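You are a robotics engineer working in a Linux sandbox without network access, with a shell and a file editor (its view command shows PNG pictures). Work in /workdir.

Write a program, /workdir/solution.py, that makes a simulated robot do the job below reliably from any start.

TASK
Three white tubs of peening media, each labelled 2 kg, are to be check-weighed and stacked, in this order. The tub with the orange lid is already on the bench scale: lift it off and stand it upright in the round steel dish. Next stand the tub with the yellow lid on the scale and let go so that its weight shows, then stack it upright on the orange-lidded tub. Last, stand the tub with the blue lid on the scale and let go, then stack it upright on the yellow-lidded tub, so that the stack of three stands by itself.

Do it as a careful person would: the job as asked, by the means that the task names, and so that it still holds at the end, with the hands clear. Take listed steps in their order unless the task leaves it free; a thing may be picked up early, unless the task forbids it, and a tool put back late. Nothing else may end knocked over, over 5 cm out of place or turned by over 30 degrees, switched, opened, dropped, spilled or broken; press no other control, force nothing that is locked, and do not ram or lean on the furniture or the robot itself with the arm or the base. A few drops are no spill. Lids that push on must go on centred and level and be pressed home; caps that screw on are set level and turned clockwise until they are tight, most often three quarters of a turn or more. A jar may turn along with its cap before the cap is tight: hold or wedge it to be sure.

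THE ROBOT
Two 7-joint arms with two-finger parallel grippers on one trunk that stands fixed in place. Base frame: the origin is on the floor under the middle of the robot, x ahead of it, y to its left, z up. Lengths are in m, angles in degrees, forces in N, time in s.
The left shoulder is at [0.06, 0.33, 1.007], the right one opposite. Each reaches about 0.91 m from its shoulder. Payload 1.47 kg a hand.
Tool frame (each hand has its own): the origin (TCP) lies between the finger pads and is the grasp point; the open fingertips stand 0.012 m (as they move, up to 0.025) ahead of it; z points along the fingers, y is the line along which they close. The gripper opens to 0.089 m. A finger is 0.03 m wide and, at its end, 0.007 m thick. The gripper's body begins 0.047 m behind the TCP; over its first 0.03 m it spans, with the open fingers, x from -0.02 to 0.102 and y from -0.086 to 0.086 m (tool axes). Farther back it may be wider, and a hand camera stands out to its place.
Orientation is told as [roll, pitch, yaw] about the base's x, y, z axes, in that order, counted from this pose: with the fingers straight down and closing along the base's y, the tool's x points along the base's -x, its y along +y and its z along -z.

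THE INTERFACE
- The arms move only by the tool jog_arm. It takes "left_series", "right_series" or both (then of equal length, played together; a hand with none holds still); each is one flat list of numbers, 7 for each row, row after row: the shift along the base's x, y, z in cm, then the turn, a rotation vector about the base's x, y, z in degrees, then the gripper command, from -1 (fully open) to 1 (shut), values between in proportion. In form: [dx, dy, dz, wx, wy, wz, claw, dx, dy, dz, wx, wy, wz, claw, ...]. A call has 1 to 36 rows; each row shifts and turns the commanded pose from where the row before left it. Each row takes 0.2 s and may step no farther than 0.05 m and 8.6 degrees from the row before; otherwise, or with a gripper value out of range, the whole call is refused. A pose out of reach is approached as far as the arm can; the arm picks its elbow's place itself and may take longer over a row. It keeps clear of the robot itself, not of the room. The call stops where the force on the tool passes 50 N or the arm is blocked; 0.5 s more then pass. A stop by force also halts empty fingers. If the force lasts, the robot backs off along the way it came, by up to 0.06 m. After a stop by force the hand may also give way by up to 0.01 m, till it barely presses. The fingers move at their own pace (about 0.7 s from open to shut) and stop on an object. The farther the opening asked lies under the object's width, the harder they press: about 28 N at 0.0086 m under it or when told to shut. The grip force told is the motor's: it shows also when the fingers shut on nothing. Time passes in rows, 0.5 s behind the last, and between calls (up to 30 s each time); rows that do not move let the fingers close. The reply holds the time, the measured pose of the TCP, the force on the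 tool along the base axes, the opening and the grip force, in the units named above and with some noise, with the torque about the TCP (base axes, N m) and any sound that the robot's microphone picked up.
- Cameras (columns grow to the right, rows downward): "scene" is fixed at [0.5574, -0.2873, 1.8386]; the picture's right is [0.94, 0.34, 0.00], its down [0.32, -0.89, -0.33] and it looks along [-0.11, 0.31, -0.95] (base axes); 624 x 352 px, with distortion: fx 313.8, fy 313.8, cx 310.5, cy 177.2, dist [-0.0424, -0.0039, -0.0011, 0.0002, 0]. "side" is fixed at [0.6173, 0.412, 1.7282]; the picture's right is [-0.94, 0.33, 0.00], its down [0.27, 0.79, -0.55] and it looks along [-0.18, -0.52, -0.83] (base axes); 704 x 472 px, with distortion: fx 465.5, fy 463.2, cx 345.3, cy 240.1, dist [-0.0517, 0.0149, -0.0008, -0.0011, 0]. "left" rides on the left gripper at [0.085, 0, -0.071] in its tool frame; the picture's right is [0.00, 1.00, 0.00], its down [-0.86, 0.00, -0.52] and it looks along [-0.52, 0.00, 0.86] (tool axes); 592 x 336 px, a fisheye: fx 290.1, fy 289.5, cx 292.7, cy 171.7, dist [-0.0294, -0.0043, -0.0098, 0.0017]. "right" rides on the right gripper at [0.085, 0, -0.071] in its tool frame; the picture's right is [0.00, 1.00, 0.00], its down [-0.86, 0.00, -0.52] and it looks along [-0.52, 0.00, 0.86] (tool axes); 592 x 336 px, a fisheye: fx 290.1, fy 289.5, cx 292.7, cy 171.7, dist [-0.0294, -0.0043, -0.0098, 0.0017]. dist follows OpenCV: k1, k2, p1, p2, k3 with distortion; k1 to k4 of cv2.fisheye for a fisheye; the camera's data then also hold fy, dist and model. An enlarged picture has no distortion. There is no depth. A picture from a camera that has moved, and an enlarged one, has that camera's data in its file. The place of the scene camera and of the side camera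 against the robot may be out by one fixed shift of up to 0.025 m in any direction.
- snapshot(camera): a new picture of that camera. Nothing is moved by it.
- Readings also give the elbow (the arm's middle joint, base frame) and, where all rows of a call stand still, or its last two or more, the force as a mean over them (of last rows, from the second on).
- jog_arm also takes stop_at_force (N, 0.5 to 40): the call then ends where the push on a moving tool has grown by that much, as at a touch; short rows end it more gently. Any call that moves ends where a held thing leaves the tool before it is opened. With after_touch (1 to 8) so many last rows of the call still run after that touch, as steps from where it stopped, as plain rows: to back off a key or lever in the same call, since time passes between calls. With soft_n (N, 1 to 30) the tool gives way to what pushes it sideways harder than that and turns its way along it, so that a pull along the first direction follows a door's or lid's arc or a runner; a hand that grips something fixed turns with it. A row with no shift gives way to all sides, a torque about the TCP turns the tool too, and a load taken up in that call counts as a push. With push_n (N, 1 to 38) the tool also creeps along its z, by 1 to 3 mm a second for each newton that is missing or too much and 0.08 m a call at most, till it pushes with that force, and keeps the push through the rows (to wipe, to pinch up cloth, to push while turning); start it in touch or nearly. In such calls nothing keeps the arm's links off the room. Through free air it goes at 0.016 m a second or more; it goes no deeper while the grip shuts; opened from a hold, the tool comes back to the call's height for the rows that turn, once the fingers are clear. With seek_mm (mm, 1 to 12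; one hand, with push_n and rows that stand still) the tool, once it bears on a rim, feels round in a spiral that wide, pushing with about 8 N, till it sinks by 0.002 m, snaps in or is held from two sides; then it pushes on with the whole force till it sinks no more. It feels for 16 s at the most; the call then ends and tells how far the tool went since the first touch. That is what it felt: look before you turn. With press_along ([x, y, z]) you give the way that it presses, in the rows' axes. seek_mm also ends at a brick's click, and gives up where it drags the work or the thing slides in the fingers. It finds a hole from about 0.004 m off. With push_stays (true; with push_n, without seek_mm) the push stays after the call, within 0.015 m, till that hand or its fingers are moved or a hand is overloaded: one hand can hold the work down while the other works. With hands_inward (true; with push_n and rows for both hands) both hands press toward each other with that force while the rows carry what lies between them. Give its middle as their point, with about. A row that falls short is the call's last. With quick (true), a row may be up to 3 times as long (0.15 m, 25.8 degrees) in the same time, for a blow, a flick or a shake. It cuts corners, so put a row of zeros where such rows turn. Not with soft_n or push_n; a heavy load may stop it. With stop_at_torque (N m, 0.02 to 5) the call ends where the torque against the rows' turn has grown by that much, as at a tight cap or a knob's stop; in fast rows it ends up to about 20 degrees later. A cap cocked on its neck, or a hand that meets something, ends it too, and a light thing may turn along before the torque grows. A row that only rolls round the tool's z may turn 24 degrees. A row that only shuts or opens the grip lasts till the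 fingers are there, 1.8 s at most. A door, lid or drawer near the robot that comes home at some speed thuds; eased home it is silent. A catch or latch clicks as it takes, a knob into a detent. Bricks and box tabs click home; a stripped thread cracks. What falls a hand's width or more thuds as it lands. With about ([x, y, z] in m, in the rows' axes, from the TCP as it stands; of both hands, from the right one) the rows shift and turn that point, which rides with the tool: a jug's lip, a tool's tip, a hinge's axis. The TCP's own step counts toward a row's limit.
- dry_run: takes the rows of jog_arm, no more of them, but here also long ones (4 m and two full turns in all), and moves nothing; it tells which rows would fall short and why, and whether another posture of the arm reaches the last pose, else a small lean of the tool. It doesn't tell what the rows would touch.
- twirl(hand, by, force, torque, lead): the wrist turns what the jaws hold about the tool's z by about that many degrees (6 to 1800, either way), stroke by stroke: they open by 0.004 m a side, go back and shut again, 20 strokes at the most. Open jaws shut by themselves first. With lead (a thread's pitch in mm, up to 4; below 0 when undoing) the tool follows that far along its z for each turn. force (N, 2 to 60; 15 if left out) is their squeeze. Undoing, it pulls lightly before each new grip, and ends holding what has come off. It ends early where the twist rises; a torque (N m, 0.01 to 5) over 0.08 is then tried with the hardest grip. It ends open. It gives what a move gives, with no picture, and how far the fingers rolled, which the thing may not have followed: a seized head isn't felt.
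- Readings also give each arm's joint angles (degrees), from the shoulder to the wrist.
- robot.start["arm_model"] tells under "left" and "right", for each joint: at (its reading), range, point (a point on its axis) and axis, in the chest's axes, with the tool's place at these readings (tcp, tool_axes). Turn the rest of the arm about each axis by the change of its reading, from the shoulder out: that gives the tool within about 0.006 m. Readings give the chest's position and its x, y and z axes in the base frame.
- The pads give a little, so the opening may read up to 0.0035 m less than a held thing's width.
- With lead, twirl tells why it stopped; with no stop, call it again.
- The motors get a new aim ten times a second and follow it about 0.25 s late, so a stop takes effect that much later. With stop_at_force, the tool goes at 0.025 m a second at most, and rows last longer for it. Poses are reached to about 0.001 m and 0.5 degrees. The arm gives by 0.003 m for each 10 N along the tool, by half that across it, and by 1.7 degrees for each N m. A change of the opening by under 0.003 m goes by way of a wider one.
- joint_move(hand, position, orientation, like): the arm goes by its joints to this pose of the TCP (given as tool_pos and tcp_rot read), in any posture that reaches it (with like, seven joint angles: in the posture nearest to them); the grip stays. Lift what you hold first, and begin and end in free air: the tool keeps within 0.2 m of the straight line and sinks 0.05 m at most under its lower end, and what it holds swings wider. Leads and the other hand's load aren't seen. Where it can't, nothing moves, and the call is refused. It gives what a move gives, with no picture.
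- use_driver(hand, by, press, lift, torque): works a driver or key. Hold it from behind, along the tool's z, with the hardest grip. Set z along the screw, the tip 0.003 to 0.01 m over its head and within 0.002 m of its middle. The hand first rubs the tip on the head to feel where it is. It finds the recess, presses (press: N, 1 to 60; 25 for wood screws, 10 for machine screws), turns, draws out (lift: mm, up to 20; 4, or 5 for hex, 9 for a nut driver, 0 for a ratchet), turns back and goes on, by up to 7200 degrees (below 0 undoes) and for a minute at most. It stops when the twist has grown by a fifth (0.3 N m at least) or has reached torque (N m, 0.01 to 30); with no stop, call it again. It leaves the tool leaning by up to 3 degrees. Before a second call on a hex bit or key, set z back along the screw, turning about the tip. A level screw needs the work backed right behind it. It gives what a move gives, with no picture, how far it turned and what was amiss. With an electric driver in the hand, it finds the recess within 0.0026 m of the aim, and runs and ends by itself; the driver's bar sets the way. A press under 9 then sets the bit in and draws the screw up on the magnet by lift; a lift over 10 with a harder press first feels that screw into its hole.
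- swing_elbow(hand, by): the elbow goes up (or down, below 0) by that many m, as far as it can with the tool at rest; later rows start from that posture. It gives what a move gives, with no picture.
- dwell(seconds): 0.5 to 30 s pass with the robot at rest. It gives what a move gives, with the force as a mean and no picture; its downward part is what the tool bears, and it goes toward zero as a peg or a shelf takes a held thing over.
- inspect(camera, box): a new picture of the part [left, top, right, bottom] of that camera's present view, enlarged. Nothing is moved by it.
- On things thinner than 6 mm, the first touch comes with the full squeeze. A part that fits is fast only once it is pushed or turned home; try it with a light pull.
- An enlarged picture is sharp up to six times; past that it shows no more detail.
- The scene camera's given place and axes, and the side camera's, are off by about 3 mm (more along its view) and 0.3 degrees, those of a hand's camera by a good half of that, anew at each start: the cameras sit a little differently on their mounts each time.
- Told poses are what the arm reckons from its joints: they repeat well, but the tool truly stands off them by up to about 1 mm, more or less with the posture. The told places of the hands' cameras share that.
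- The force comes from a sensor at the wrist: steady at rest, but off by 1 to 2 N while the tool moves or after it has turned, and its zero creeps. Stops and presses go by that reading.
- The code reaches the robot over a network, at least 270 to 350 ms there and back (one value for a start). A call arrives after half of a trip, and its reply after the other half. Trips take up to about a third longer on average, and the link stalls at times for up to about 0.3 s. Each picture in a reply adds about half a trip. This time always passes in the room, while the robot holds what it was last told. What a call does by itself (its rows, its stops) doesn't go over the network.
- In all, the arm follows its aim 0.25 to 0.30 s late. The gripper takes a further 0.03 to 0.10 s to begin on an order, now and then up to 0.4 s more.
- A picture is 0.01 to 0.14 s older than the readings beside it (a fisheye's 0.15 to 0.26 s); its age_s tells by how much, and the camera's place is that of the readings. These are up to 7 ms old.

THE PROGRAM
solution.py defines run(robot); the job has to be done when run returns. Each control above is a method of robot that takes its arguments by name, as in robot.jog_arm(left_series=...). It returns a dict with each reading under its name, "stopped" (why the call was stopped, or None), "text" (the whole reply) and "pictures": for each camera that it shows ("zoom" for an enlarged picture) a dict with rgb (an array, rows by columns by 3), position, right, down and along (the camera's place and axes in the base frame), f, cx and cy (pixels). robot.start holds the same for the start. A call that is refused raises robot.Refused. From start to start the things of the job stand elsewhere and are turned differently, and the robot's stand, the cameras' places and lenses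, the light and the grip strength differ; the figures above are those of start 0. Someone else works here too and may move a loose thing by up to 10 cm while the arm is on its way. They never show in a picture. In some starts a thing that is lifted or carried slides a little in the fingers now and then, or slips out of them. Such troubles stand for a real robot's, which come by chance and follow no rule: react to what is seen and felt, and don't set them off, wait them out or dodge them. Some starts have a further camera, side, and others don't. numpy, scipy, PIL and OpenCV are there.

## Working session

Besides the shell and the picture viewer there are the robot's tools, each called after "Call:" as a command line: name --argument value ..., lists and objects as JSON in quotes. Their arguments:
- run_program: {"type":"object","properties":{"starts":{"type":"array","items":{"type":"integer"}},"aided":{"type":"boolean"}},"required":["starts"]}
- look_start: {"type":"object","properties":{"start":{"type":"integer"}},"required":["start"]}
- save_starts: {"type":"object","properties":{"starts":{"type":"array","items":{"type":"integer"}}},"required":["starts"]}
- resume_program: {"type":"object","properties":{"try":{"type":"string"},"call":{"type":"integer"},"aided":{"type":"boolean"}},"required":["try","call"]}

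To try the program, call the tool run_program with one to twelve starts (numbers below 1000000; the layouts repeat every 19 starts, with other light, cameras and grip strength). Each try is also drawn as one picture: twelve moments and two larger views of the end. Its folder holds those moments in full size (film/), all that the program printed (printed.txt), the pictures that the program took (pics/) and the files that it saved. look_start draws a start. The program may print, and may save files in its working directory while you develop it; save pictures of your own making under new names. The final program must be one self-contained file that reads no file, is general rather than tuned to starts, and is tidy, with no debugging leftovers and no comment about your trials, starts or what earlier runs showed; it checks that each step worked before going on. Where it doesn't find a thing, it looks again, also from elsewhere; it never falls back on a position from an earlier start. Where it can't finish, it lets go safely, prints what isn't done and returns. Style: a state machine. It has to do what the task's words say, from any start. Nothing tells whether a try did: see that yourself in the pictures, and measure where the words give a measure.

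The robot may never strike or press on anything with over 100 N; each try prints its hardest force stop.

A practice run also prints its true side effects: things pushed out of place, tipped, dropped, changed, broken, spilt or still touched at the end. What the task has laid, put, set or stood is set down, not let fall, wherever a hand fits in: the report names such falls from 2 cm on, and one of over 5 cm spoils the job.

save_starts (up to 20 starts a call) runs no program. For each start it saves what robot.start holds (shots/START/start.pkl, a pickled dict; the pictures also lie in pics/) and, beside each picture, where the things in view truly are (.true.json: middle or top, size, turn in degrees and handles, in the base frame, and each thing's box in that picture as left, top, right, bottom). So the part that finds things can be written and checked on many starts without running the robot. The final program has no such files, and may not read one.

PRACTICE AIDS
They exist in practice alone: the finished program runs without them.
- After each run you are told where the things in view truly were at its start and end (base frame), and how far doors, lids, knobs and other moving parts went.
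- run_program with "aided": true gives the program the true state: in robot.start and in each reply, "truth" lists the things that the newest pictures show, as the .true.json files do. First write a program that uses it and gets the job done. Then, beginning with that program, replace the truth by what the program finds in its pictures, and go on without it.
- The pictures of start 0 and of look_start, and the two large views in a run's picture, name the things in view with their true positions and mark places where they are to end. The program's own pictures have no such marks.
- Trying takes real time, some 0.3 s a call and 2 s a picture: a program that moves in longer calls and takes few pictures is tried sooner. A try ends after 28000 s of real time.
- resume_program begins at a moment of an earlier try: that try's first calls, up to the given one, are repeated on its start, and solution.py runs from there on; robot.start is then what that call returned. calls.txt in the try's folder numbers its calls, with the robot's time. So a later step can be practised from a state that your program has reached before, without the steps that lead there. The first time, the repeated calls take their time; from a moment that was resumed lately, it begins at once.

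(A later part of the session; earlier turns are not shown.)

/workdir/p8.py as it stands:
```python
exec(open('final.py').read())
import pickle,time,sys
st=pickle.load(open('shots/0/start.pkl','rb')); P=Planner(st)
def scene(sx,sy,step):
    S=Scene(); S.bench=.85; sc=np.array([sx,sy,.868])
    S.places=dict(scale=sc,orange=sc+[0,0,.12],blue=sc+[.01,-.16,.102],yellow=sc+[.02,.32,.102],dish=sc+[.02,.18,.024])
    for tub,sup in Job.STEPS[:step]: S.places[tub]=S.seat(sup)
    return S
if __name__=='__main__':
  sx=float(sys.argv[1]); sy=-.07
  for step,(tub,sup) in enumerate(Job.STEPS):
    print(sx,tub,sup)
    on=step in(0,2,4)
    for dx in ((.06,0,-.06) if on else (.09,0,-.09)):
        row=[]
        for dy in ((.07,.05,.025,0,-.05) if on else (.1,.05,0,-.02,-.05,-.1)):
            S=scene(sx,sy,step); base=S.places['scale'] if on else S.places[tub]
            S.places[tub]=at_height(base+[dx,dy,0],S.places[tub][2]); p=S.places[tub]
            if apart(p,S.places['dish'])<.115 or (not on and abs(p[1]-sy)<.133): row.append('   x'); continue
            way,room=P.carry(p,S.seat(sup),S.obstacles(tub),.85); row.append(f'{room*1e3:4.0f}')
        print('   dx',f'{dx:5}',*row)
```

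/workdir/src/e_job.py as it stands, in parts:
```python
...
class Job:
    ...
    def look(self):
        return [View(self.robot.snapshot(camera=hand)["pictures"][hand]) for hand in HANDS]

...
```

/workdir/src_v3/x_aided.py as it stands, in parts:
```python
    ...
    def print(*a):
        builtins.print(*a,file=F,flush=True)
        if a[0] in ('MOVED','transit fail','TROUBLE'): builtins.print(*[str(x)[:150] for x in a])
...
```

View /workdir/runs/032_start57/film.png

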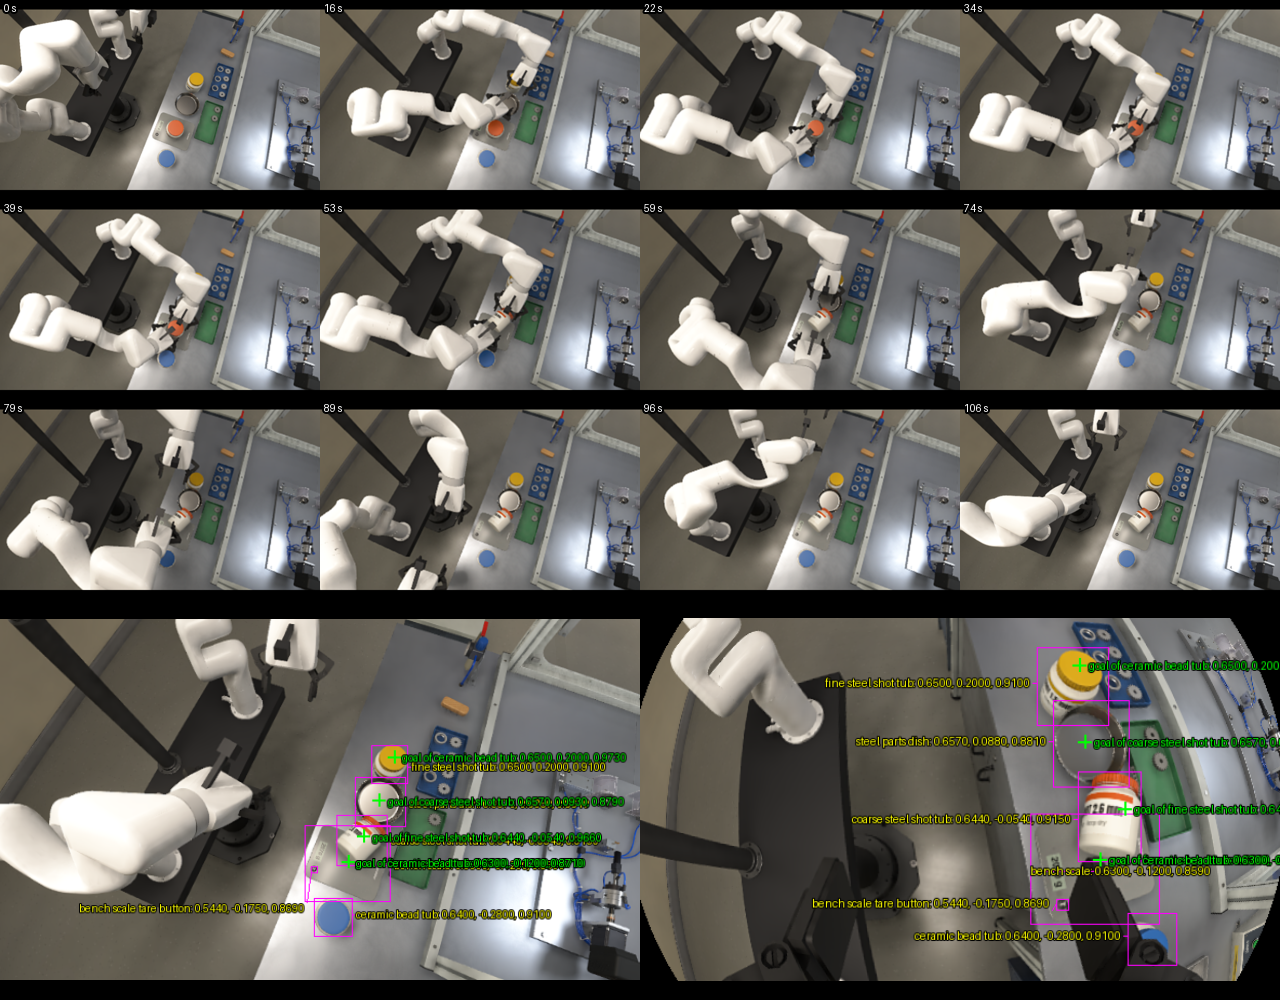

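```bash
cd /workdir && ls runs/032_start57 runs/032_start57/film; cat runs/032_start57/calls.txt | tr '\n' ';' | sed 's/ s / /g; s/jog_arm/J/g; s/snapshot/S/g'
```

```text
runs/032_start57:
calls.txt
film
film.png
pics
printed.txt
solution.py

runs/032_start57/film:
00_0s.png
01_16s.png
02_22s.png
03_34s.png
04_39s.png
05_53s.png
06_59s.png
07_74s.png
08_79s.png
09_89s.png
10_96s.png
11_106s.png
1 4.2 J;2 6.7 J;3 7.0 S;4 7.5 S;5 15.8 J;6 16.1 S;7 16.6 S;8 21.8 J;9 22.1 S;10 22.6 S;11 25.9 J;12 26.2 S;13 26.7 S;14 28.9 J;15 33.9 J;16 34.3 S;17 34.7 S;18 37.4 J;19 39.4 J;20 41.5 J;21 43.7 J;22 46.3 J;23 48.2 J;24 50.0 J;25 53.5 J;26 53.8 S;27 54.2 S;28 59.4 J;29 59.7 S;30 60.1 S;31 64.0 J;32 64.3 S;33 64.8 S;34 68.3 J;35 68.6 S;36 69.1 S;37 73.7 J;38 74.0 S;39 74.5 S;40 78.8 J;41 79.1 S;42 79.5 S;43 83.2 J;44 83.5 S;45 84.0 S;46 89.1 J;47 89.4 S;48 89.9 S;49 96.1 J;50 96.5 S;51 97.0 S;52 100.7 J;53 105.9 J;
```

```bash
cd /workdir && cp solution.py fallback_v3.py && cat > probe.py <<'E'
def run(robot):
    r=robot.start
    def show(r):
        print(r['clock'],r.get('stopped'),*[(h[0],r[h+'_tool_pos'],r[h+'_contact_force'],r[h+'_finger_gap']) for h in('left','right')],[l for l in r['text'].split('\n') if 'heard' in l])
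        for t in r.get('truth',[]):
            if 'tub' in t['name'] or 'dish' in t['name']: print('  ',t['name'][:7],t['centre'],t.get('tilt'))
    show(r)
E
cp probe.py solution.py; for s in 55 61 64 58; do echo $s; cat runs/032_start$s/calls.txt | awk '$4!="snapshot"{printf "%s:%s ",$1,$2} $4=="snapshot"{printf "s"}'; echo; done
```

```text
55
1:4.2 2:6.9 ss5:16.2 ss8:23.1 ss11:26.8 ss14:30.1 15:35.2 ss18:38.6 19:41.3 20:45.1 ss23:50.0 ss26:53.5 27:56.9 28:59.0 29:61.2 30:63.4 31:65.5 32:67.4 33:71.0 ss36:78.3 ss39:86.8 ss42:92.2 ss45:95.6 46:100.7 ss49:104.0 50:106.6 51:108.7 52:110.9 53:113.7 54:115.4 55:117.2 56:119.0 57:123.8 58:130.3 ss61:135.6 ss64:139.8 65:141.8 66:145.3 67:148.1 ss70:155.0 ss73:161.4 ss76:164.7 77:169.8 ss80:173.0 81:175.6 82:177.8 83:180.5 84:183.3 85:188.0 ss88:193.0 ss91:196.2 92:198.7 93:200.9 94:203.0 95:205.1 96:207.1 97:210.7 ss100:220.1 ss103:229.7 104:231.0 105:233.7 106:240.2 ss109:244.1 ss112:247.3 113:252.5 ss116:255.7 117:258.5 118:260.2 119:262.0 120:263.8 121:267.1 122:268.7 123:271.4 124:273.4 125:277.1 ss128:285.2 ss131:290.6 ss134:295.3 ss137:301.1 ss140:306.5 ss143:311.1 ss146:317.4 ss149:325.0 ss152:329.8 153:335.1 
61
1:4.2 2:6.8 ss5:13.7 ss8:20.0 ss11:27.5 ss14:33.9 ss17:38.2 ss20:41.5 21:46.7 ss24:50.0 25:52.7 26:56.0 ss29:60.8 ss32:64.3 33:67.5 34:69.6 35:71.7 36:73.8 37:76.0 38:78.0 39:81.5 ss42:88.7 ss45:97.0 ss48:102.2 ss51:105.5 52:110.6 ss55:114.0 56:116.8 57:118.5 58:122.6 59:128.8 ss62:134.3 ss65:138.0 66:140.3 67:142.5 68:144.6 69:146.7 70:148.8 71:150.8 72:154.3 73:157.2 ss76:163.8 ss79:170.0 ss82:173.4 83:178.5 ss86:182.1 87:184.8 88:187.1 89:189.1 90:192.6 ss93:198.5 ss96:203.8 ss99:207.1 100:212.2 ss103:215.9 104:218.7 105:222.8 ss108:227.7 109:229.6 110:232.5 111:235.4 112:237.4 113:241.0 ss116:247.9 ss119:252.3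 ss122:257.0 ss125:262.8 ss128:268.2 ss131:272.8 ss134:279.0 ss137:286.4 ss140:291.2 141:296.3 
64
1:4.2 2:6.7 ss5:14.3 ss8:20.6 ss11:24.3 ss14:27.5 15:32.6 ss18:35.8 19:38.4 20:40.5 21:42.6 22:45.2 23:46.9 24:48.6 25:52.2 ss28:57.4 ss31:60.6 32:64.1 33:66.2 34:68.2 35:70.3 36:72.4 37:74.2 38:77.7 ss41:84.4 ss44:93.3 ss47:99.6 ss50:102.9 51:106.3 52:109.6 ss55:119.5 ss58:128.8 ss61:132.0 62:137.1 ss65:140.2 66:142.9 67:144.5 68:146.2 69:150.3 70:155.4 71:158.6 ss74:163.9 ss77:167.6 78:169.9 79:171.9 80:174.0 81:176.1 82:177.9 83:181.4 84:184.2 ss87:191.4 ss90:198.1 91:199.5 92:202.3 93:208.5 ss96:211.6 97:216.7 ss100:219.9 101:222.5 102:225.2 103:227.1 104:230.5 ss107:235.7 ss110:241.0 ss113:244.2 114:249.3 ss117:252.4 118:254.5 119:256.6 120:258.8 121:261.5 122:265.4 123:268.4 124:272.6 125:274.4 126:277.9 ss129:283.2 ss132:288.2 ss135:291.4 136:296.5 ss139:300.1 140:302.7 141:307.0 142:308.1 143:309.7 144:312.3 145:314.8 146:316.3 ss149:323.8 ss152:327.9 ss155:332.4 ss158:338.0 ss161:343.3 ss164:348.1 ss167:354.2 ss170:361.6 ss173:366.1 174:371.2 
58
1:4.2 2:6.7 ss5:14.9 ss8:21.8 ss11:25.4 ss14:28.5 15:33.5 ss18:37.0 19:39.6 20:42.2 21:44.1 22:47.5 ss25:51.9 ss28:54.9 29:60.0 ss32:63.4 33:66.0 34:68.9 ss37:72.5 38:74.5 39:76.6 40:79.4 41:81.4 42:83.3 43:86.7 ss46:90.4 ss49:93.4 50:98.5 ss53:101.9 54:104.5 55:107.8 ss58:111.2 59:114.2 60:116.3 61:118.3 62:120.4 63:122.2 64:125.7 65:128.5 ss68:133.9 ss71:140.6 ss74:143.8 75:148.8 ss78:151.9 79:154.6 80:157.8 ss83:162.8 ss86:165.9 87:169.4 88:171.4 89:173.4 90:175.5 91:177.5 92:179.4 93:182.8 ss96:190.5 ss99:199.5 100:200.6 101:203.3 102:209.0 ss105:215.2 ss108:218.2 109:223.3 ss112:226.3 113:229.0 114:233.0 115:239.6 ss118:244.7 ss121:248.3 122:250.6 123:252.6 124:254.6 125:256.7 126:258.7 127:260.5 128:264.0 129:266.8 ss132:273.2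 ss135:279.2 ss138:282.3 139:287.3 ss142:290.6 143:293.2 144:295.3 145:297.2 146:300.6 ss149:309.5 ss152:315.4 ss155:318.5 156:323.6 ss159:326.6 160:329.3 161:330.9 162:335.3 163:338.0 ss166:342.4 ss169:345.5 170:347.5 171:349.5 172:351.6 173:353.6 174:355.6 175:357.5 176:360.9 ss179:368.9 ss182:374.4 ss185:377.9 ss188:381.0 189:386.0 ss192:389.2 193:392.3 194:394.4 195:396.6 196:399.3 197:400.9 198:402.6 199:404.2 200:406.4 ss203:412.0 ss206:415.5 207:417.9 208:420.0 209:422.0 210:424.1 211:426.1 212:427.9 213:431.4 214:434.2 ss217:443.9 ss220:453.7 ss223:456.8 224:461.9 ss227:465.1 228:467.2 229:469.2 230:471.6 231:474.3 232:475.9 233:477.6 234:479.2 235:484.5 236:488.7 ss239:493.2 ss242:496.7 243:498.9 244:500.9 245:503.0 246:505.0 247:507.1 248:508.9 249:512.3 ss252:517.4 ss
```

Call:
resume_program --try "032_start57" --call 23 --aided true

```text
start 57: the program ran to its end; ended at 48 s after 0 calls; force stops 0; side effects: shot stock is still touched; picture: runs/033_start57/film.png
truly, at the start (base frame, m): coarse steel shot tub middle [0.63, -0.12, 0.928], turned -90.0 degrees; steel parts dish middle [0.65, 0.06, 0.871], turned -90.0 degrees; fine steel shot tub middle [0.65, 0.2, 0.91], turned -90.0 degrees; bench scale middle [0.63, -0.12, 0.859], turned -90.0 degrees; ceramic bead tub middle [0.64, -0.28, 0.91], turned -90.0 degrees
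truly, at the end (base frame, m): coarse steel shot tub middle [0.633, -0.117, 0.94], turned -85.0 degrees; steel parts dish middle [0.65, 0.06, 0.871], turned -90.0 degrees; fine steel shot tub middle [0.65, 0.2, 0.91], turned -90.0 degrees; bench scale middle [0.63, -0.12, 0.859], turned -90.0 degrees; ceramic bead tub middle [0.64, -0.28, 0.91], turned -90.0 degrees; bench scale tare button middle [0.544, -0.175, 0.869], slid to -0.0 (shut 0.0, open 0.002); finished parts tray middle [0.813, 0.01, 0.861], turned -90.0 degrees; matt gear middle [0.838, 0.042, 0.859], turned -59.0 degrees; matt gear middle [0.84, 0.102, 0.859], turned -90.0 degrees; bearing ring middle [0.788, 0.237, 0.86], turned -72.0 degrees; bright gear middle [0.842, 0.212, 0.859], turned -21.0 degrees; test disc middle [0.853, -0.436, 0.856], turned -105.0 degrees; bright gear middle [0.84, 0.27, 0.859], turned -44.0 degrees; test disc middle [0.817, -0.485, 0.856], turned -93.0 degrees; bearing ring middle [0.788, 0.309, 0.86], turned -81.0 degrees; raw parts tray middle [0.815, 0.3, 0.861], turned -90.0 degrees
truly, parts that move: bench scale tare button slides from 0 (shut) to 2 (open) mm: -0 at the start, -0 to -0 on the way, -0 at the end
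48.2 stopped in row 6 (right hand): the held thing left the tool; the commanded pose is now the measured one ('l', [0.6385, -0.0754, 1.0187], [0.3, 1.1, -0.7], 0.0) ('r', [0.6189, -0.1382, 1.0302], [1.3, -1.1, 4.2], 0.0144) []
   coarse  [0.631, -0.119, 0.94] 29
   steel p [0.65, 0.06, 0.871] 0
   fine st [0.65, 0.2, 0.91] 0
   ceramic [0.64, -0.28, 0.91] 0
```

Call:
resume_program --try "032_start55" --call 121 --aided true

```text
start 55: the program ran to its end; ended at 267 s after 0 calls; force stops 0; side effects: bead stock is still touched; picture: runs/034_start55/film.png
truly, at the start (base frame, m): coarse steel shot tub middle [0.58, -0.07, 0.928], turned -90.0 degrees; steel parts dish middle [0.6, 0.11, 0.871], turned -90.0 degrees; fine steel shot tub middle [0.6, 0.25, 0.91], turned -90.0 degrees; bench scale middle [0.58, -0.07, 0.859], turned -90.0 degrees; ceramic bead tub middle [0.59, -0.23, 0.91], turned -90.0 degrees; bench scale tare button middle [0.494, -0.125, 0.869], slid to -0.0 (shut 0.0, open 0.002)
truly, at the end (base frame, m): coarse steel shot tub middle [0.598, 0.105, 0.924], turned -75.0 degrees; steel parts dish middle [0.6, 0.11, 0.871], turned -90.0 degrees; fine steel shot tub middle [0.597, 0.102, 1.044], turned -23.0 degrees; bench scale middle [0.582, -0.07, 0.859], turned -89.0 degrees; ceramic bead tub middle [0.589, -0.21, 0.92], turned -87.0 degrees; bench scale tare button middle [0.496, -0.126, 0.869], slid to -0.0 (shut 0.0, open 0.002); test disc middle [0.803, -0.386, 0.856], turned -105.0 degrees; test disc middle [0.767, -0.435, 0.856], turned -93.0 degrees; test disc tray middle [0.785, -0.46, 0.859], turned -90.0 degrees; test disc middle [0.803, -0.484, 0.856], turned -81.0 degrees; finished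 parts tray middle [0.763, 0.06, 0.861], turned -90.0 degrees; test disc middle [0.767, -0.533, 0.856], turned -69.0 degrees; matt gear middle [0.788, 0.092, 0.859], turned -59.0 degrees; start button middle [0.983, -0.395, 0.925], slid to -0.0 (shut 0.0, open 0.004); matt gear middle [0.79, 0.152, 0.859], turned -90.0 degrees; stop button middle [0.983, -0.465, 0.925], slid to -0.0 (shut 0.0, open 0.004)
truly, parts that move: bench scale tare button slides from 0 (shut) to 2 (open) mm: -0 at the start, -0 to -0 on the way, -0 at the end; start button slides from 0 (shut) to 4 (open) mm: -0 at the start, -0 to -0 on the way, -0 at the end; stop button slides from 0 (shut) to 4 (open) mm: -0 at the start, -0 to -0 on the way, -0 at the end; main switch turns from 0 (shut) to 90 (open) degrees: 90 at the start, 90 to 90 on the way, 90 at the end
267.1 stopped in row 7 (right hand): the held thing left the tool; the commanded pose is now the measured one ('l', [0.5751, -0.1938, 0.9717], [0.0, 11.4, -4.4], 0.0744) ('r', [0.6033, -0.2687, 0.9954], [0.3, -13.6, 14.1], 0.0) []
   coarse  [0.598, 0.105, 0.924] 0
   steel p [0.6, 0.11, 0.871] 0
   fine st [0.597, 0.102, 1.044] 0
   ceramic [0.59, -0.208, 0.92] 19
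```

Call:
resume_program --try "032_start61" --call 109 --aided true

```text
start 61: the program ran to its end; ended at 230 s after 0 calls; force stops 0; side effects: shot stock is still touched; picture: runs/035_start61/film.png
truly, at the start (base frame, m): coarse steel shot tub middle [0.63, -0.07, 0.928], turned -90.0 degrees; steel parts dish middle [0.65, 0.11, 0.871], turned -90.0 degrees; fine steel shot tub middle [0.65, 0.25, 0.91], turned -90.0 degrees; bench scale middle [0.63, -0.07, 0.859], turned -90.0 degrees; ceramic bead tub middle [0.64, -0.23, 0.91], turned -90.0 degrees
truly, at the end (base frame, m): coarse steel shot tub middle [0.647, 0.105, 0.924], turned -85.0 degrees; steel parts dish middle [0.65, 0.11, 0.871], turned -90.0 degrees; fine steel shot tub middle [0.653, 0.097, 1.045], turned -43.0 degrees; bench scale middle [0.63, -0.07, 0.859], turned -90.0 degrees; ceramic bead tub middle [0.64, -0.23, 0.91], turned -90.0 degrees; finished parts tray middle [0.813, 0.06, 0.861], turned -90.0 degrees; matt gear middle [0.84, 0.152, 0.859], turned -90.0 degrees; matt gear middle [0.838, 0.092, 0.859], turned -59.0 degrees; bearing ring middle [0.788, 0.287, 0.86], turned -72.0 degrees; bench scale tare button middle [0.544, -0.125, 0.869], slid to -0.0 (shut 0.0, open 0.002); bright gear middle [0.842, 0.262, 0.859], turned -21.0 degrees; bearing ring middle [0.788, 0.359, 0.86], turned -81.0 degrees; bright gear middle [0.84, 0.32, 0.859], turned -44.0 degrees; raw parts tray middle [0.815, 0.35, 0.861], turned -90.0 degrees; bright gear middle [0.841, 0.38, 0.859], turned -67.0 degrees; bearing ring middle [0.787, 0.436, 0.86], turned -90.0 degrees
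truly, parts that move: bench scale tare button slides from 0 (shut) to 2 (open) mm: -0 at the start, -0 to -0 on the way, -0 at the end
229.6 None ('l', [0.6545, 0.1396, 1.1103], [-0.2, 0.1, -0.2], 0.0889) ('r', [0.6527, 0.0759, 1.1129], [1.8, -0.2, -4.0], 0.078) []
   coarse  [0.647, 0.105, 0.924] 0
   steel p [0.65, 0.11, 0.871] 0
   fine st [0.653, 0.097, 1.045] 2
   ceramic [0.64, -0.23, 0.91] 0
```

Call:
resume_program --try "032_start64" --call 141 --aided true

```text
start 64: the program ran to its end; ended at 307 s after 0 calls; force stops 0; side effects: shot stock is still touched; picture: runs/036_start64/film.png
truly, at the start (base frame, m): coarse steel shot tub middle [0.53, -0.12, 0.928], turned -90.0 degrees; steel parts dish middle [0.55, 0.06, 0.871], turned -90.0 degrees; fine steel shot tub middle [0.55, 0.2, 0.91], turned -90.0 degrees; bench scale middle [0.53, -0.12, 0.859], turned -90.0 degrees; ceramic bead tub middle [0.54, -0.28, 0.91], turned -90.0 degrees; bench scale tare button middle [0.444, -0.175, 0.869], slid to -0.0 (shut 0.0, open 0.002)
truly, at the end (base frame, m): coarse steel shot tub middle [0.549, 0.059, 0.924], turned -110.0 degrees; steel parts dish middle [0.55, 0.06, 0.871], turned -90.0 degrees; fine steel shot tub middle [0.542, -0.102, 1.036], turned -62.0 degrees; bench scale middle [0.53, -0.12, 0.859], turned -90.0 degrees; ceramic bead tub middle [0.54, -0.28, 0.91], turned -90.0 degrees; bench scale tare button middle [0.444, -0.175, 0.869], slid to -0.0 (shut 0.0, open 0.002); finished parts tray middle [0.713, 0.01, 0.861], turned -90.0 degrees; matt gear middle [0.738, 0.042, 0.859], turned -59.0 degrees; matt gear middle [0.74, 0.102, 0.859], turned -90.0 degrees; bearing ring middle [0.688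, 0.237, 0.86], turned -72.0 degrees; bright gear middle [0.742, 0.212, 0.859], turned -21.0 degrees; test disc middle [0.753, -0.436, 0.856], turned -105.0 degrees
truly, parts that move: bench scale tare button slides from 0 (shut) to 2 (open) mm: -0 at the start, -0 to -0 on the way, -0 at the end
307.0 None ('l', [0.5628, -0.0596, 1.1118], [-4.6, 9.4, 4.8], 0.058) ('r', [0.5325, -0.125, 1.0866], [3.8, -9.7, -25.3], 0.0776) []
   coarse  [0.549, 0.059, 0.924] 0
   steel p [0.55, 0.06, 0.871] 0
   fine st [0.543, -0.101, 1.038] 7
   ceramic [0.54, -0.28, 0.91] 0
```

```bash
cd /workdir && ls runs | head -14 | tr '\n' ' '; echo; for i in 1 2 3 4 5 6 7; do echo "--- e$i"; grep -v '^\s*$' e$i.py | head -22 | cut -c1-170; done 2>/dev/null | head -130
```

```text
002_start0 003_start0 004_start2 005_start2 006_start2 007_start2 008_start2 009_start2 010_start12 010_start7 011_start7 012_start4 013_start0 013_start1 
--- e1
def run(robot):
    b=Bot(robot)
    # right hand: camera looks along +y at the left hand
    Rr=toolR(-90,121,-1)
    print(robot.dry_run(right_series=[10,-5,0,90,0,0,-1])['text'])
    b.go(left=([0.42,0.2,1.22],rpy2R([0,0,0])),right=([0.42,-0.2,1.22],rpy2R([0,0,-60])))
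    b.show('a')
    b.go(right=([0.42,-0.12,1.22],toolR(-90,60,-1)))
    b.go(right=([0.42,-0.08,1.20],toolR(-90,115,-1)))
    b.show('b')
    robot.inspect(camera='right',box=[170,0,420,280])
    robot.snapshot(camera='right')
    b.go(left=(None,rpy2R([0,0,90]),claw(0.08)))
    b.show('c')
    robot.inspect(camera='right',box=[170,0,420,280])
    b.go(left=(None,rpy2R([0,0,180]),1))
    robot.inspect(camera='right',box=[170,0,420,280])
    b.go(left=(None,rpy2R([0,0,270]),-1))
    b.show('d')
    robot.inspect(camera='right',box=[170,0,420,280])
    robot.snapshot(camera='side')
--- e2
def truth(r,name):
    for t in r.get('truth',[]):
        if t['name']==name: return t
def form(c,az,th,off):
    R=toolR(az,th,-1); o=np.array([np.cos(np.radians(az)),np.sin(np.radians(az)),0])
    return np.array(c)+o*off,R
def run(robot):
    b=Bot(robot)
    print(type(robot.start['truth']), robot.start['truth'] if isinstance(robot.start['truth'],dict) else robot.start['truth'][0])
    c=np.array([0.53,-0.12,0.979]); up=np.array([0,0,0.12])
    b.go(left=([0.42,0.15,1.2],rpy2R([0,0,45])),right=([0.42,-0.25,1.2],rpy2R([0,0,-45])))
    b.go(left=form(c+up,90,55,0.1),right=form(c+up,-90,50,0.1),hold=3); b.show('pre')
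    for off in (0.05,0.04,0.035,0.03,0.027,0.024):
        d=off-np.linalg.norm((b.cmd['left'][0]-c)[:2])
        print(off,robot.dry_run(left_series=[0,d*100,0,0,0,0,-1],right_series=[0,-d*100,0,0,0,0,-1])['text'])
        b.go(left=form(c+up,90,55,off),right=form(c+up,-90,50,off),step=0.01,hold=3); b.show(str(off))
    robot.snapshot(camera='left'); robot.snapshot(camera='side')
--- e3
def form(c,az,th,off):
    R=toolR(az,th,-1); o=np.array([np.cos(np.radians(az)),np.sin(np.radians(az)),0])
    return np.array(c)+o*off,R
def tr(b,name='coarse steel shot tub'):
    r=b.r.snapshot(camera='left')
    for t in r.get('truth',[]):
        if t['name']==name: print('   truth',t['centre'],t['yaw'],t['tilt'])
def run(robot):
    b=Bot(robot)
    c=np.array([0.53,-0.12,0.979]); up=np.array([0,0,1.])
    def both(c,off=0.0255,g=None,**kw):
        G=() if g is None else (g,)
        b.go(left=form(c,90,55,off)+G,right=form(c,-90,50,off)+G,**kw)
    both(c,step=0.015,hold=3); b.show('down'); tr(b)
    both(c,g=1,hold=6); b.show('shut'); tr(b)
    both(c+up*0.02,step=0.005,hold=4); b.show('lift'); tr(b)
    robot.snapshot(camera='side')
    b.last=robot.dwell(seconds=10); b.show('dwell'); tr(b)
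    both(c+up*0.06,step=0.01); both(c+[0.02,0.18,0.06],step=0.02,hold=3); b.show('carry'); tr(b)
    both(c+[0,0,0.06],step=0.04,hold=3); b.show('back'); tr(b)
    both(c,step=0.01,hold=3); b.show('set'); tr(b)
    both(c,g=-1,hold=3); both(c+up*0.08); tr(b)
--- e4
def run(robot):
    b=Bot(robot)
    b.go(left=([0.35,0.3,1.28],rpy2R([0,0,0])))
    b.go(right=([0.45,-0.35,1.25],toolR(-110,45,-1)))
    b.go(right=([0.47,-0.35,1.35],toolR(-130,110,-1)),hold=3); b.show()
    robot.snapshot(camera='right')
    b.go(right=([0.44,-0.46,1.1],toolR(-120,90,-1)))
    b.go(right=([0.44,-0.46,0.925],toolR(-120,90,-1)),hold=3); b.show()
    robot.inspect(camera='right',box=[210,20,380,190])
    b.go(right=([0.44,-0.46,1.15],None))
    b.go(right=([0.54,-0.28,1.15],rpy2R([0,0,0])))
    b.go(right=([0.54,-0.28,1.0],None),hold=2)
    for d in (-0.002,0.001,0.004,0.01,0.016,0.019,0.022,0.025,0.028,0.031):
        b.go(right=([0.54,-0.28,0.97+0.015-d],None),step=0.005,hold=2)
        f=b.last['right_mean force']
        b.go(right=(None,None,0.3),hold=4)
        print(d,f,b.last['right_mean force'],b.last['right_finger_gap'],b.last['right_gripper_force'])
        b.go(right=(None,None,-1),hold=3)
--- e5
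def form(top,az,th,back,depth=0.008,up=0):
    R=toolR(az,th,-1); o=np.array([np.cos(np.radians(az)),np.sin(np.radians(az)),0])
    corner=R@np.array([0.015,0,0.016])
    return np.array(top)+o*back+[0,0,up-depth]-corner,R
def tr(b,name='coarse steel shot tub'):
    r=b.r.snapshot(camera='left')
    for t in r.get('truth',[]):
        if t['name']==name: return t['centre'],t['yaw'],t['tilt']
def s(b):
    L=b.last
    return ' '.join(str(x) for h in ('left','right') for x in (np.round(L[h+'_mean force'],1),L[h+'_finger_gap'],L[h+'_gripper_force']))
def run(robot):
    b=Bot(robot)
    c=np.array([0.53,-0.12,0.988])
    for azl,thl,azr,thr,back in ((90,55,-90,50,0.012),(120,62,-90,38,0.0135),(135,55,-90,45,0.018)):
        def both(up=0,extra=0,g=None,**kw):
            G=lambda i:() if g is None else (g[i],)
            b.go(left=form(c,azl,thl,back+extra,up=up)+G(0),right=form(c,azr,thr,back+extra,up=up)+G(1),**kw)
        both(0.06,0.03); both(0.06); both(step=0.015,hold=3); print('down',s(b))
        both(g=(1,1),hold=5); print('shut',s(b))
        g0=[b.last[h+'_finger_gap'] for h in ('left','right')]
        both(0.008,step=0.004,hold=3); print('lift',s(b),tr(b))
--- e6
def form(top,az,th,back,depth=0.008,up=0):
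    R=toolR(az,th,-1); o=np.array([np.cos(np.radians(az)),np.sin(np.radians(az)),0])
    corner=R@np.array([0.015,0,0.016])
    return np.array(top)+o*back+[0,0,up-depth]-corner,R
def tr(b,name='coarse steel shot tub'):
    r=b.r.snapshot(camera='left')
    for t in r.get('truth',[]):
        if t['name']==name: return t['centre'],t['yaw'],t['tilt']
def s(b):
    L=b.last
    return ' '.join(str(x) for h in ('left','right') for x in (np.round(L[h+'_mean force'],1),L[h+'_finger_gap'],L[h+'_gripper_force']))
def run(robot):
    b=Bot(robot)
    c=np.array([0.53,-0.12,0.988])
    for azl,thl,azr,thr,back,push,depth in CASES:
        def both(up=0,extra=0,g=None,**kw):
            G=lambda i:() if g is None else (g[i],)
            b.go(left=form(c,azl,thl,back+extra,depth,up)+G(0),right=form(c,azr,thr,back+extra,depth,up)+G(1),**kw)
        both(0.04,0.01); both(step=0.015,hold=2)
        both(g=(1,1),hold=5)
        if push: both(0,-push,hold=3)
        print((azl,thl,azr,thr,back,push,depth),'shut',s(b))
--- e7
def form(top,az,th,back,depth=0.008,up=0):
```

```bash
cd /workdir && for r in 004_start2 005_start2 006_start2 007_start2 008_start2 009_start2; do echo "== $r"; grep -v '^\s*$' runs/$r/printed.txt | cut -c1-230 | head -16; done | head -90
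```

```text
== 004_start2
<class 'list'> {'name': 'coarse steel shot tub', 'centre': [0.53, -0.12, 0.928], 'size': [0.096, 0.096, 0.12], 'yaw': -90.0, 'tilt': 0, 'foot_top_z': [0.868, 0.988]}
pre l 5.7 [ 0.5302 -0.0197  1.0991] err [0.2 0.3 0.1] [ 0.1  0.1 -0.3] F [-0.08, 0.76, -0.69] T [-0.17, -0.04, 0.05] gap 0.0889 0.0 q [28, 5, -7, 106, 61, 62, -96]
pre r 5.7 [ 0.5297 -0.2205  1.0987] err [-0.3 -0.5 -0.3] [-0.2 -0.   0.1] F [0.88, 0.39, 0.4] T [-0.1, 0.04, 0.06] gap 0.0889 0.1 q [43, 0, -52, 106, 49, 86, -108]
0.05 every row is in reach
0.05 l 8.7 [ 0.53   -0.0699  1.0986] err [ 0.   0.1 -0.4] [ 0.1  0.1 -0.3] F [-0.32, 0.69, -0.83] T [-0.17, -0.06, 0.07] gap 0.0889 0.2 q [31, 8, -4, 102, 61, 58, -93]
0.05 r 8.7 [ 0.5293 -0.1708  1.0995] err [-0.7 -0.8  0.5] [-0.2 -0.   0.1] F [0.48, 0.2, 0.17] T [-0.04, 0.02, 0.03] gap 0.0889 0.0 q [46, -2, -48, 108, 50, 80, -104]
0.04 every row is in reach
0.04 l 10.7 [ 0.5299 -0.0797  1.0989] err [-0.1  0.3 -0.1] [ 0.1  0.1 -0.3] F [-0.34, 0.88, -1.0] T [-0.22, -0.06, 0.06] gap 0.0889 0.0 q [32, 9, -4, 101, 61, 57, -92]
0.04 r 10.7 [ 0.5297 -0.1602  1.0992] err [-0.3 -0.2  0.2] [-0.2 -0.   0.1] F [0.53, 0.6, 0.25] T [-0.11, 0.07, 0.09] gap 0.0889 0.0 q [46, -2, -47, 109, 50, 79, -104]
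0.035 every row is in reach
0.035 l 12.8 [ 0.5301 -0.0845  1.0988] err [ 0.1  0.5 -0.2] [ 0.1  0.1 -0.3] F [-0.15, 0.75, -0.74] T [-0.18, -0.04, 0.02] gap 0.0889 0.1 q [32, 10, -4, 100, 61, 56, -92]
0.035 r 12.8 [ 0.5294 -0.1555  1.0993] err [-0.6 -0.5  0.3] [-0.2 -0.   0.1] F [0.5, 0.43, 0.23] T [-0.13, 0.03, 0.05] gap 0.0889 0.1 q [47, -2, -46, 109, 50, 78, -103]
0.03 every row is in reach
0.03 l 14.8 [ 0.53   -0.09    1.0991] err [0.  0.  0.1] [ 0.1  0.1 -0.3] F [-0.21, 0.8, -0.77] T [-0.16, -0.04, 0.04] gap 0.0889 0.1 q [32, 10, -4, 100, 61, 56, -92]
0.03 r 14.8 [ 0.5296 -0.1505  1.0995] err [-0.4 -0.5  0.5] [-0.2 -0.   0.1] F [0.66, 0.49, 0.23] T [-0.1, 0.05, 0.06] gap 0.0889 0.0 q [47, -2, -46, 109, 50, 78, -103]
0.027 every row is in reach
== 005_start2
down l 22.3 [ 0.5292 -0.0951  0.9791] err [-0.8 -0.6  0.1] [ 0.1 -0.1  0.2] F [-0.35, 0.81, -0.98] T [-0.2, -0.06, 0.06] gap 0.0889 0.0 q [31, 17, 0, 108, 72, 48, -108]
down r 22.3 [ 0.5296 -0.1448  0.9786] err [-0.4  0.7 -0.4] [ 0.3 -0.1 -0.2] F [0.66, 0.14, 0.35] T [-0.1, 0.06, 0.08] gap 0.0889 0.1 q [50, 7, -50, 120, 61, 71, -119]
   truth [0.53, -0.12, 0.928] -90.0 0
shut l 25.4 [ 0.5295 -0.095   0.9792] err [-0.5 -0.5  0.2] [ 0.  -0.1  0.2] F [-0.46, 0.95, -0.82] T [-0.17, -0.08, 0.07] gap 0.079 27.7 q [31, 17, 0, 108, 72, 48, -108]
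shut r 25.4 [ 0.5298 -0.1449  0.9787] err [-0.2  0.6 -0.3] [ 0.3 -0.1 -0.2] F [0.62, 0.1, 0.5] T [-0.06, 0.07, 0.05] gap 0.0794 27.4 q [50, 7, -50, 120, 61, 71, -119]
   truth [0.53, -0.12, 0.928] -90.0 0
lift l 29.4 [ 0.5293 -0.0948  0.9985] err [-0.7 -0.3 -0.5] [ 0.  -0.1  0.2] F [-1.09, -0.2, -10.44] T [0.11, -0.04, 0.01] gap 0.079 27.5 q [31, 16, 0, 107, 70, 49, -105]
lift r 29.4 [ 0.5296 -0.145   0.9983] err [-0.4  0.5 -0.7] [-0.1 -0.1 -0.3] F [1.07, 1.38, -10.53] T [-0.31, 0.03, 0.02] gap 0.0794 27.5 q [50, 5, -50, 119, 58, 71, -116]
   truth [0.53, -0.12, 0.947] -90.0 0
dwell l 41.3 [ 0.5292 -0.0949  0.9986] err [-0.8 -0.4 -0.4] [-0.1 -0.1  0.2] F [-1.1, -0.74, -11.71] T [0.08, -0.01, 0.16] gap 0.079 28.0 q [31, 16, 0, 107, 70, 49, -105]
dwell r 41.3 [ 0.5296 -0.1451  0.9982] err [-0.4  0.4 -0.8] [-0.1 -0.1 -0.3] F [1.43, 1.94, -9.19] T [-0.38, 0.02, -0.13] gap 0.0794 27.5 q [50, 5, -50, 119, 58, 71, -116]
   truth [0.53, -0.119, 0.947] -90.0 1
carry l 47.0 [0.5496 0.0852 1.0388] err [-0.4 -0.3 -0.2] [-0.1 -0.1  0.2] F [-0.52, -0.15, -13.31] T [0.04, -0.04, 0.01] gap 0.079 27.4 q [17, 6, -10, 112, 62, 69, -110]
carry r 47.0 [0.5497 0.0351 1.0384] err [-0.3  0.6 -0.6] [-0.  -0.1 -0.3] F [0.75, 1.62, -7.54] T [-0.19, 0.03, 0.06] gap 0.0794 27.8 q [60, 15, -41, 104, 66, 63, -100]
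   truth [0.55, 0.061, 0.988] -90.0 1
back l 50.0 [ 0.5296 -0.0945  1.0383] err [-0.4  0.  -0.7] [-0.1  0.1  0.3] F [0.56, -0.97, -11.51] T [0.04, 0.08, 0.05] gap 0.079 27.8 q [34, 13, -5, 105, 67, 51, -100]
== 006_start2
Traceback (most recent call last):
  File "solution.py", line 52, in run
    b.jm('right',[0.36,-0.28,1.05],toolR(180,85,-1)); b.show()
    ~~~~^^^^^^^^^^^^^^^^^^^^^^^^^^^^^^^^^^^^^^^^^^^^
  File "solution.py", line 40, in jm
    s.last=s.r.joint_move(hand=h,position=[float(x) for x in p],orientation=[float(x) for x in R2rpy(R)],**kw); s.cmd[h]=(np.array(p,float),R); return s.last
           ~~~~~~~~~~~~~~^^^^^^^^^^^^^^^^^^^^^^^^^^^^^^^^^^^^^^^^^^^^^^^^^^^^^^^^^^^^^^^^^^^^^^^^^^^^^^^^^^^^^
== 007_start2
 l 9.8 [0.3495 0.3003 1.2802] err [-0.5  0.3  0.2] [-0.1 -0.1 -0.1] F [0.03, 0.1, -0.19] T [-0.03, -0.02, 0.0] gap 0.0889 0.0 q [37, -22, -19, 83, -8, 118, -164]
 r 9.8 [ 0.4703 -0.3496  1.3502] err [0.3 0.4 0.2] [ 0.3 -0.1 -0.1] F [0.73, 0.18, 0.63] T [-0.07, 0.04, 0.01] gap 0.0889 0.2 q [42, -55, -44, 132, 82, 42, -108]
 l 15.9 [0.3495 0.3002 1.2802] err [-0.5  0.2  0.2] [-0.1 -0.1 -0.1] F [0.04, 0.03, -0.29] T [-0.02, -0.02, 0.0] gap 0.0889 0.0 q [37, -22, -19, 83, -8, 118, -164]
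 r 15.9 [ 0.4403 -0.4595  0.9244] err [ 0.3  0.5 -0.6] [0.  0.1 0.2] F [0.54, 0.15, 0.2] T [-0.09, 0.05, 0.08] gap 0.0889 0.0 q [58, -60, -108, 132, 32, 64, -127]
-0.002 [0.09, 0.11, -0.24] [-1.1, 0.14, 10.71] 0.0315 3.2
0.001 [0.11, -0.13, 0.03] [-1.54, -3.05, 16.28] 0.0319 4.8
0.004 [-0.13, 0.11, -0.29] [-0.4, -0.27, 0.19] 0.0813 28.4
0.01 [-0.07, -0.11, -0.34] [-0.1, 0.0, -0.16] 0.0813 27.6
0.016 [0.16, 0.2, -0.14] [-0.04, -0.02, -0.02] 0.0813 28.4
0.019 [-0.16, 0.01, -0.04] [-0.25, 0.11, 0.04] 0.0813 27.1
0.022 [-0.03, 0.05, -0.28] [-0.02, -0.1, -0.06] 0.0809 28.1
0.025 [0.01, -0.02, -0.15] [0.01, -0.2, -0.1] 0.0809 27.8
0.028 [0.04, -0.06, -0.25] [-1.92, -1.08, 4.79] 0.0813 27.9
0.031 [0.07, 0.02, -0.12] [-1.36, -0.78, 3.45] 0.084 27.5
== 008_start2
down [-0.3  0.9 -0.9] 0.0889 0.1 [0.6 0.3 0.4] 0.0889 0.0
shut [-0.7  1.  -0.8] 0.0768 28.3 [2.2 0.4 0.4] 0.0768 28.1
lift [ -1.6   2.8 -10.6] 0.0768 27.4 [  1.9  -1.8 -10.4] 0.0764 27.3 ([0.531, -0.12, 0.933], -91.0, 0)
0.006 [ -0.2   3.  -10.4] 0.0764 27.4 [  0.5  -1.8 -10.4] 0.0764 28.0 ([0.531, -0.12, 0.93], -91.0, 0)
0.0025 [-0.5  3.  -8.9] 0.0764 8.6 [ 0.1 -2.1 -8. ] 0.0764 8.1 ([0.531, -0.119, 0.928], -91.0, 0)
([0.532, -0.119, 0.928], -91.0, 0)
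down [-0.4  1.2 -0.8] 0.0889 0.0 [0.3 0.6 0.3] 0.0889 0.0
shut [-0.5  1.3  0.9] 0.0749 27.7 [0.7 0.4 0.4] 0.0768 27.4
lift [-2.3  1.8 -8.6] 0.0749 27.4 [  2.1  -0.5 -12.3] 0.0764 27.9 ([0.533, -0.12, 0.932], -90.0, 0)
0.006 [ -0.8   2.9 -10.3] 0.0749 27.9 [  0.8  -1.2 -10.7] 0.0764 27.6 ([0.533, -0.119, 0.929], -90.0, 0)
0.0025 [ 0.4  1.8 -6.3] 0.0749 9.0 [ 1.  -1.1 -4.8] 0.0764 9.1 ([0.533, -0.119, 0.928], -90.0, 0)
([0.533, -0.119, 0.928], -90.0, 0)
down [-0.2  1.2 -0.6] 0.0885 0.1 [0.4 0.1 0.1] 0.0889 0.1
shut [-2.6  3.4 -0.4] 0.0711 28.0 [ 1.6 -1.4  1.9] 0.0707 27.5
lift [-4.2  4.7 -7.2] 0.0692 27.1 [  4.6  -3.1 -10.6] 0.0707 27.8 ([0.534, -0.119, 0.928], -91.0, 0)
0.006 [-4.1  4.6 -7.4] 0.0692 14.5 [  4.7  -3.  -10.3] 0.0707 27.4 ([0.534, -0.12, 0.928], -91.0, 0)
== 009_start2
(90, 55, -90, 50, 0.003, 0, 0.008) shut [-0.3  0.9 -0.4] 0.0794 27.6 [0.6 0.4 0.6] 0.0794 28.0
     [-2.1  0.4 -8. ] 0.0794 27.2 [  2.2   0.7 -12.7] 0.0794 28.2 ([0.53, -0.12, 0.939], -90.0, 0) ([0.53, -0.121, 0.939], -90.0, 1)
(90, 55, -90, 50, 0.007, 0, 0.008) shut [-0.2  1.  -0.6] 0.0783 28.1 [0.4 0.3 0.4] 0.0783 27.8
     [-0.8  1.8 -9.2] 0.0783 27.8 [  0.9  -0.5 -11.6] 0.0783 27.3 ([0.532, -0.121, 0.939], -90.0, 0) ([0.532, -0.122, 0.939], -90.0, 1)
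(90, 55, -90, 50, 0.012, 0, 0.008) shut [-2.1  2.2  0.7] 0.076 27.8 [-0.6 -1.3  1.9] 0.0764 27.6
     [-2.1  2.6 -7.8] 0.076 27.6 [  2.5  -1.5 -12.9] 0.0764 27.8 ([0.532, -0.123, 0.936], -91.0, 1) ([0.532, -0.124, 0.936], -91.0, 1)
```

```bash
cd /workdir && cat p14.py; cat runs/009_start2/printed.txt | cut -c1-200 | tail -14; grep -h '^grip' runs/03[01]*/log.txt | python3 -c "
import sys,re,collections
C=collections.Counter()
for l in sys.stdin:
    w=l.split(); a=[float(x) for x in re.findall(r'-?\d+\.',l)]
    C[(w[1][0]+'>'+w[2][0],int(a[0]-a[1]-180))]+=1
print(sorted(C.items()))"
```

```text
exec(open('p8.py').read().split("if __name__")[0])
import time
np.set_printoptions(precision=3,suppress=True)
if len(sys.argv)>1: exec(sys.argv[1]); P=Planner(st)
def info(way,obs):
    full=[way[0].hover(),*way,way[-1].hover()]; ss=in_steps(full,.015); b=[]
    for i in (0,1):
        t,a=map(np.array,zip(*(s.pose(i) for s in ss))); b.append(P.bend(P.arms[i],t-P.arms[i]['behind']*a[:,:,2],a[:,:,2]).min())
    Planner.bend0=Planner.bend; Planner.bend=staticmethod(lambda arm,kn,al: np.full(len(kn),90.)); r=P.rooms(full,obs).min(); Planner.bend=staticmethod(Planner.bend0)
    return f'room {r*1e3:3.0f} bend {b[0]:3.0f} {b[1]:3.0f}'
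if __name__=='__main__':
 for sx,sy in ((.53,-.07),(.53,-.12),(.58,-.07),(.58,-.12),(.63,-.07),(.63,-.12)):
  for step,(tub,sup) in enumerate(Job.STEPS):
    S=scene(sx,sy,step); t=time.time(); way,room=P.carry(S.places[tub],S.seat(sup),S.obstacles(tub),.85)
    print(sx,sy,tub[0],sup[0],info(way,S.obstacles(tub)),way[0].azimuth,way[-1].azimuth,way[0].tilt,len(way),round(time.time()-t,1))
(90, 55, -90, 50, 0.003, 0, 0.008) shut [-0.3  0.9 -0.4] 0.0794 27.6 [0.6 0.4 0.6] 0.0794 28.0
     [-2.1  0.4 -8. ] 0.0794 27.2 [  2.2   0.7 -12.7] 0.0794 28.2 ([0.53, -0.12, 0.939], -90.0, 0) ([0.53, -0.121, 0.939], -90.0, 1)
(90, 55, -90, 50, 0.007, 0, 0.008) shut [-0.2  1.  -0.6] 0.0783 28.1 [0.4 0.3 0.4] 0.0783 27.8
     [-0.8  1.8 -9.2] 0.0783 27.8 [  0.9  -0.5 -11.6] 0.0783 27.3 ([0.532, -0.121, 0.939], -90.0, 0) ([0.532, -0.122, 0.939], -90.0, 1)
(90, 55, -90, 50, 0.012, 0, 0.008) shut [-2.1  2.2  0.7] 0.076 27.8 [-0.6 -1.3  1.9] 0.0764 27.6
     [-2.1  2.6 -7.8] 0.076 27.6 [  2.5  -1.5 -12.9] 0.0764 27.8 ([0.532, -0.123, 0.936], -91.0, 1) ([0.532, -0.124, 0.936], -91.0, 1)
(90, 55, -90, 50, 0.012, 0.003, 0.008) shut [-2.9  6.2  0.2] 0.0756 27.5 [-0.4 -4.1  0.5] 0.0771 27.6
     [-1.5  4.9 -8.4] 0.0756 27.7 [  2.2  -3.9 -12.1] 0.0771 27.7 ([0.533, -0.124, 0.931], -91.0, 1) ([0.533, -0.125, 0.931], -91.0, 1)
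(90, 55, -90, 50, 0.012, 0, 0.013) shut [-0.3  1.  -0.4] 0.076 27.9 [0.4 0.4 2.3] 0.0764 28.0
     [  0.    2.1 -11.3] 0.076 27.4 [ 0.4 -0.8 -8.9] 0.0764 27.6 ([0.534, -0.124, 0.939], -92.0, 0) ([0.533, -0.124, 0.939], -92.0, 0)
(105, 62, -90, 38, 0.008, 0, 0.011) shut [-0.7  1.2  1.1] 0.0809 28.0 [1.  0.3 0.5] 0.0783 28.1
     [-3.3  3.  -6.2] 0.0768 27.7 [  3.8  -1.6 -14.4] 0.0783 28.0 ([0.534, -0.127, 0.93], -91.0, 1) ([0.534, -0.127, 0.93], -91.0, 1)
(120, 62, -90, 38, 0.0135, 0.003, 0.011) shut [-7.1  9.4  4.1] 0.0733 27.4 [ 3.2 -5.9  0.6] 0.0752 27.4
     [-6.   7.4 -6.5] 0.073 27.3 [  6.   -6.1 -14. ] 0.0749 27.2 ([0.535, -0.129, 0.93], -92.0, 1) ([0.535, -0.129, 0.93], -92.0, 1)
[(('b>s', 0), 4), (('b>s', 5), 3), (('b>s', 10), 3), (('b>s', 15), 9), (('b>s', 20), 1), (('b>y', 0), 3), (('b>y', 5), 4), (('b>y', 10), 1), (('b>y', 15), 8), (('b>y', 20), 10), (('o>d', -5), 5), (('o>d', 0), 1), (('o>d', 5), 2), (('o>d', 10), 2), (('o>d', 15), 4), (('o>d', 20), 6), (('y>o', -10), 1), (('y>o', -5), 1), (('y>o', 0), 6), (('y>o', 5), 11), (('y>o', 10), 2), (('y>s', 5), 14), (('y>s', 10), 2), (('y>s', 15), 1), (('y>s', 20), 6)]
```

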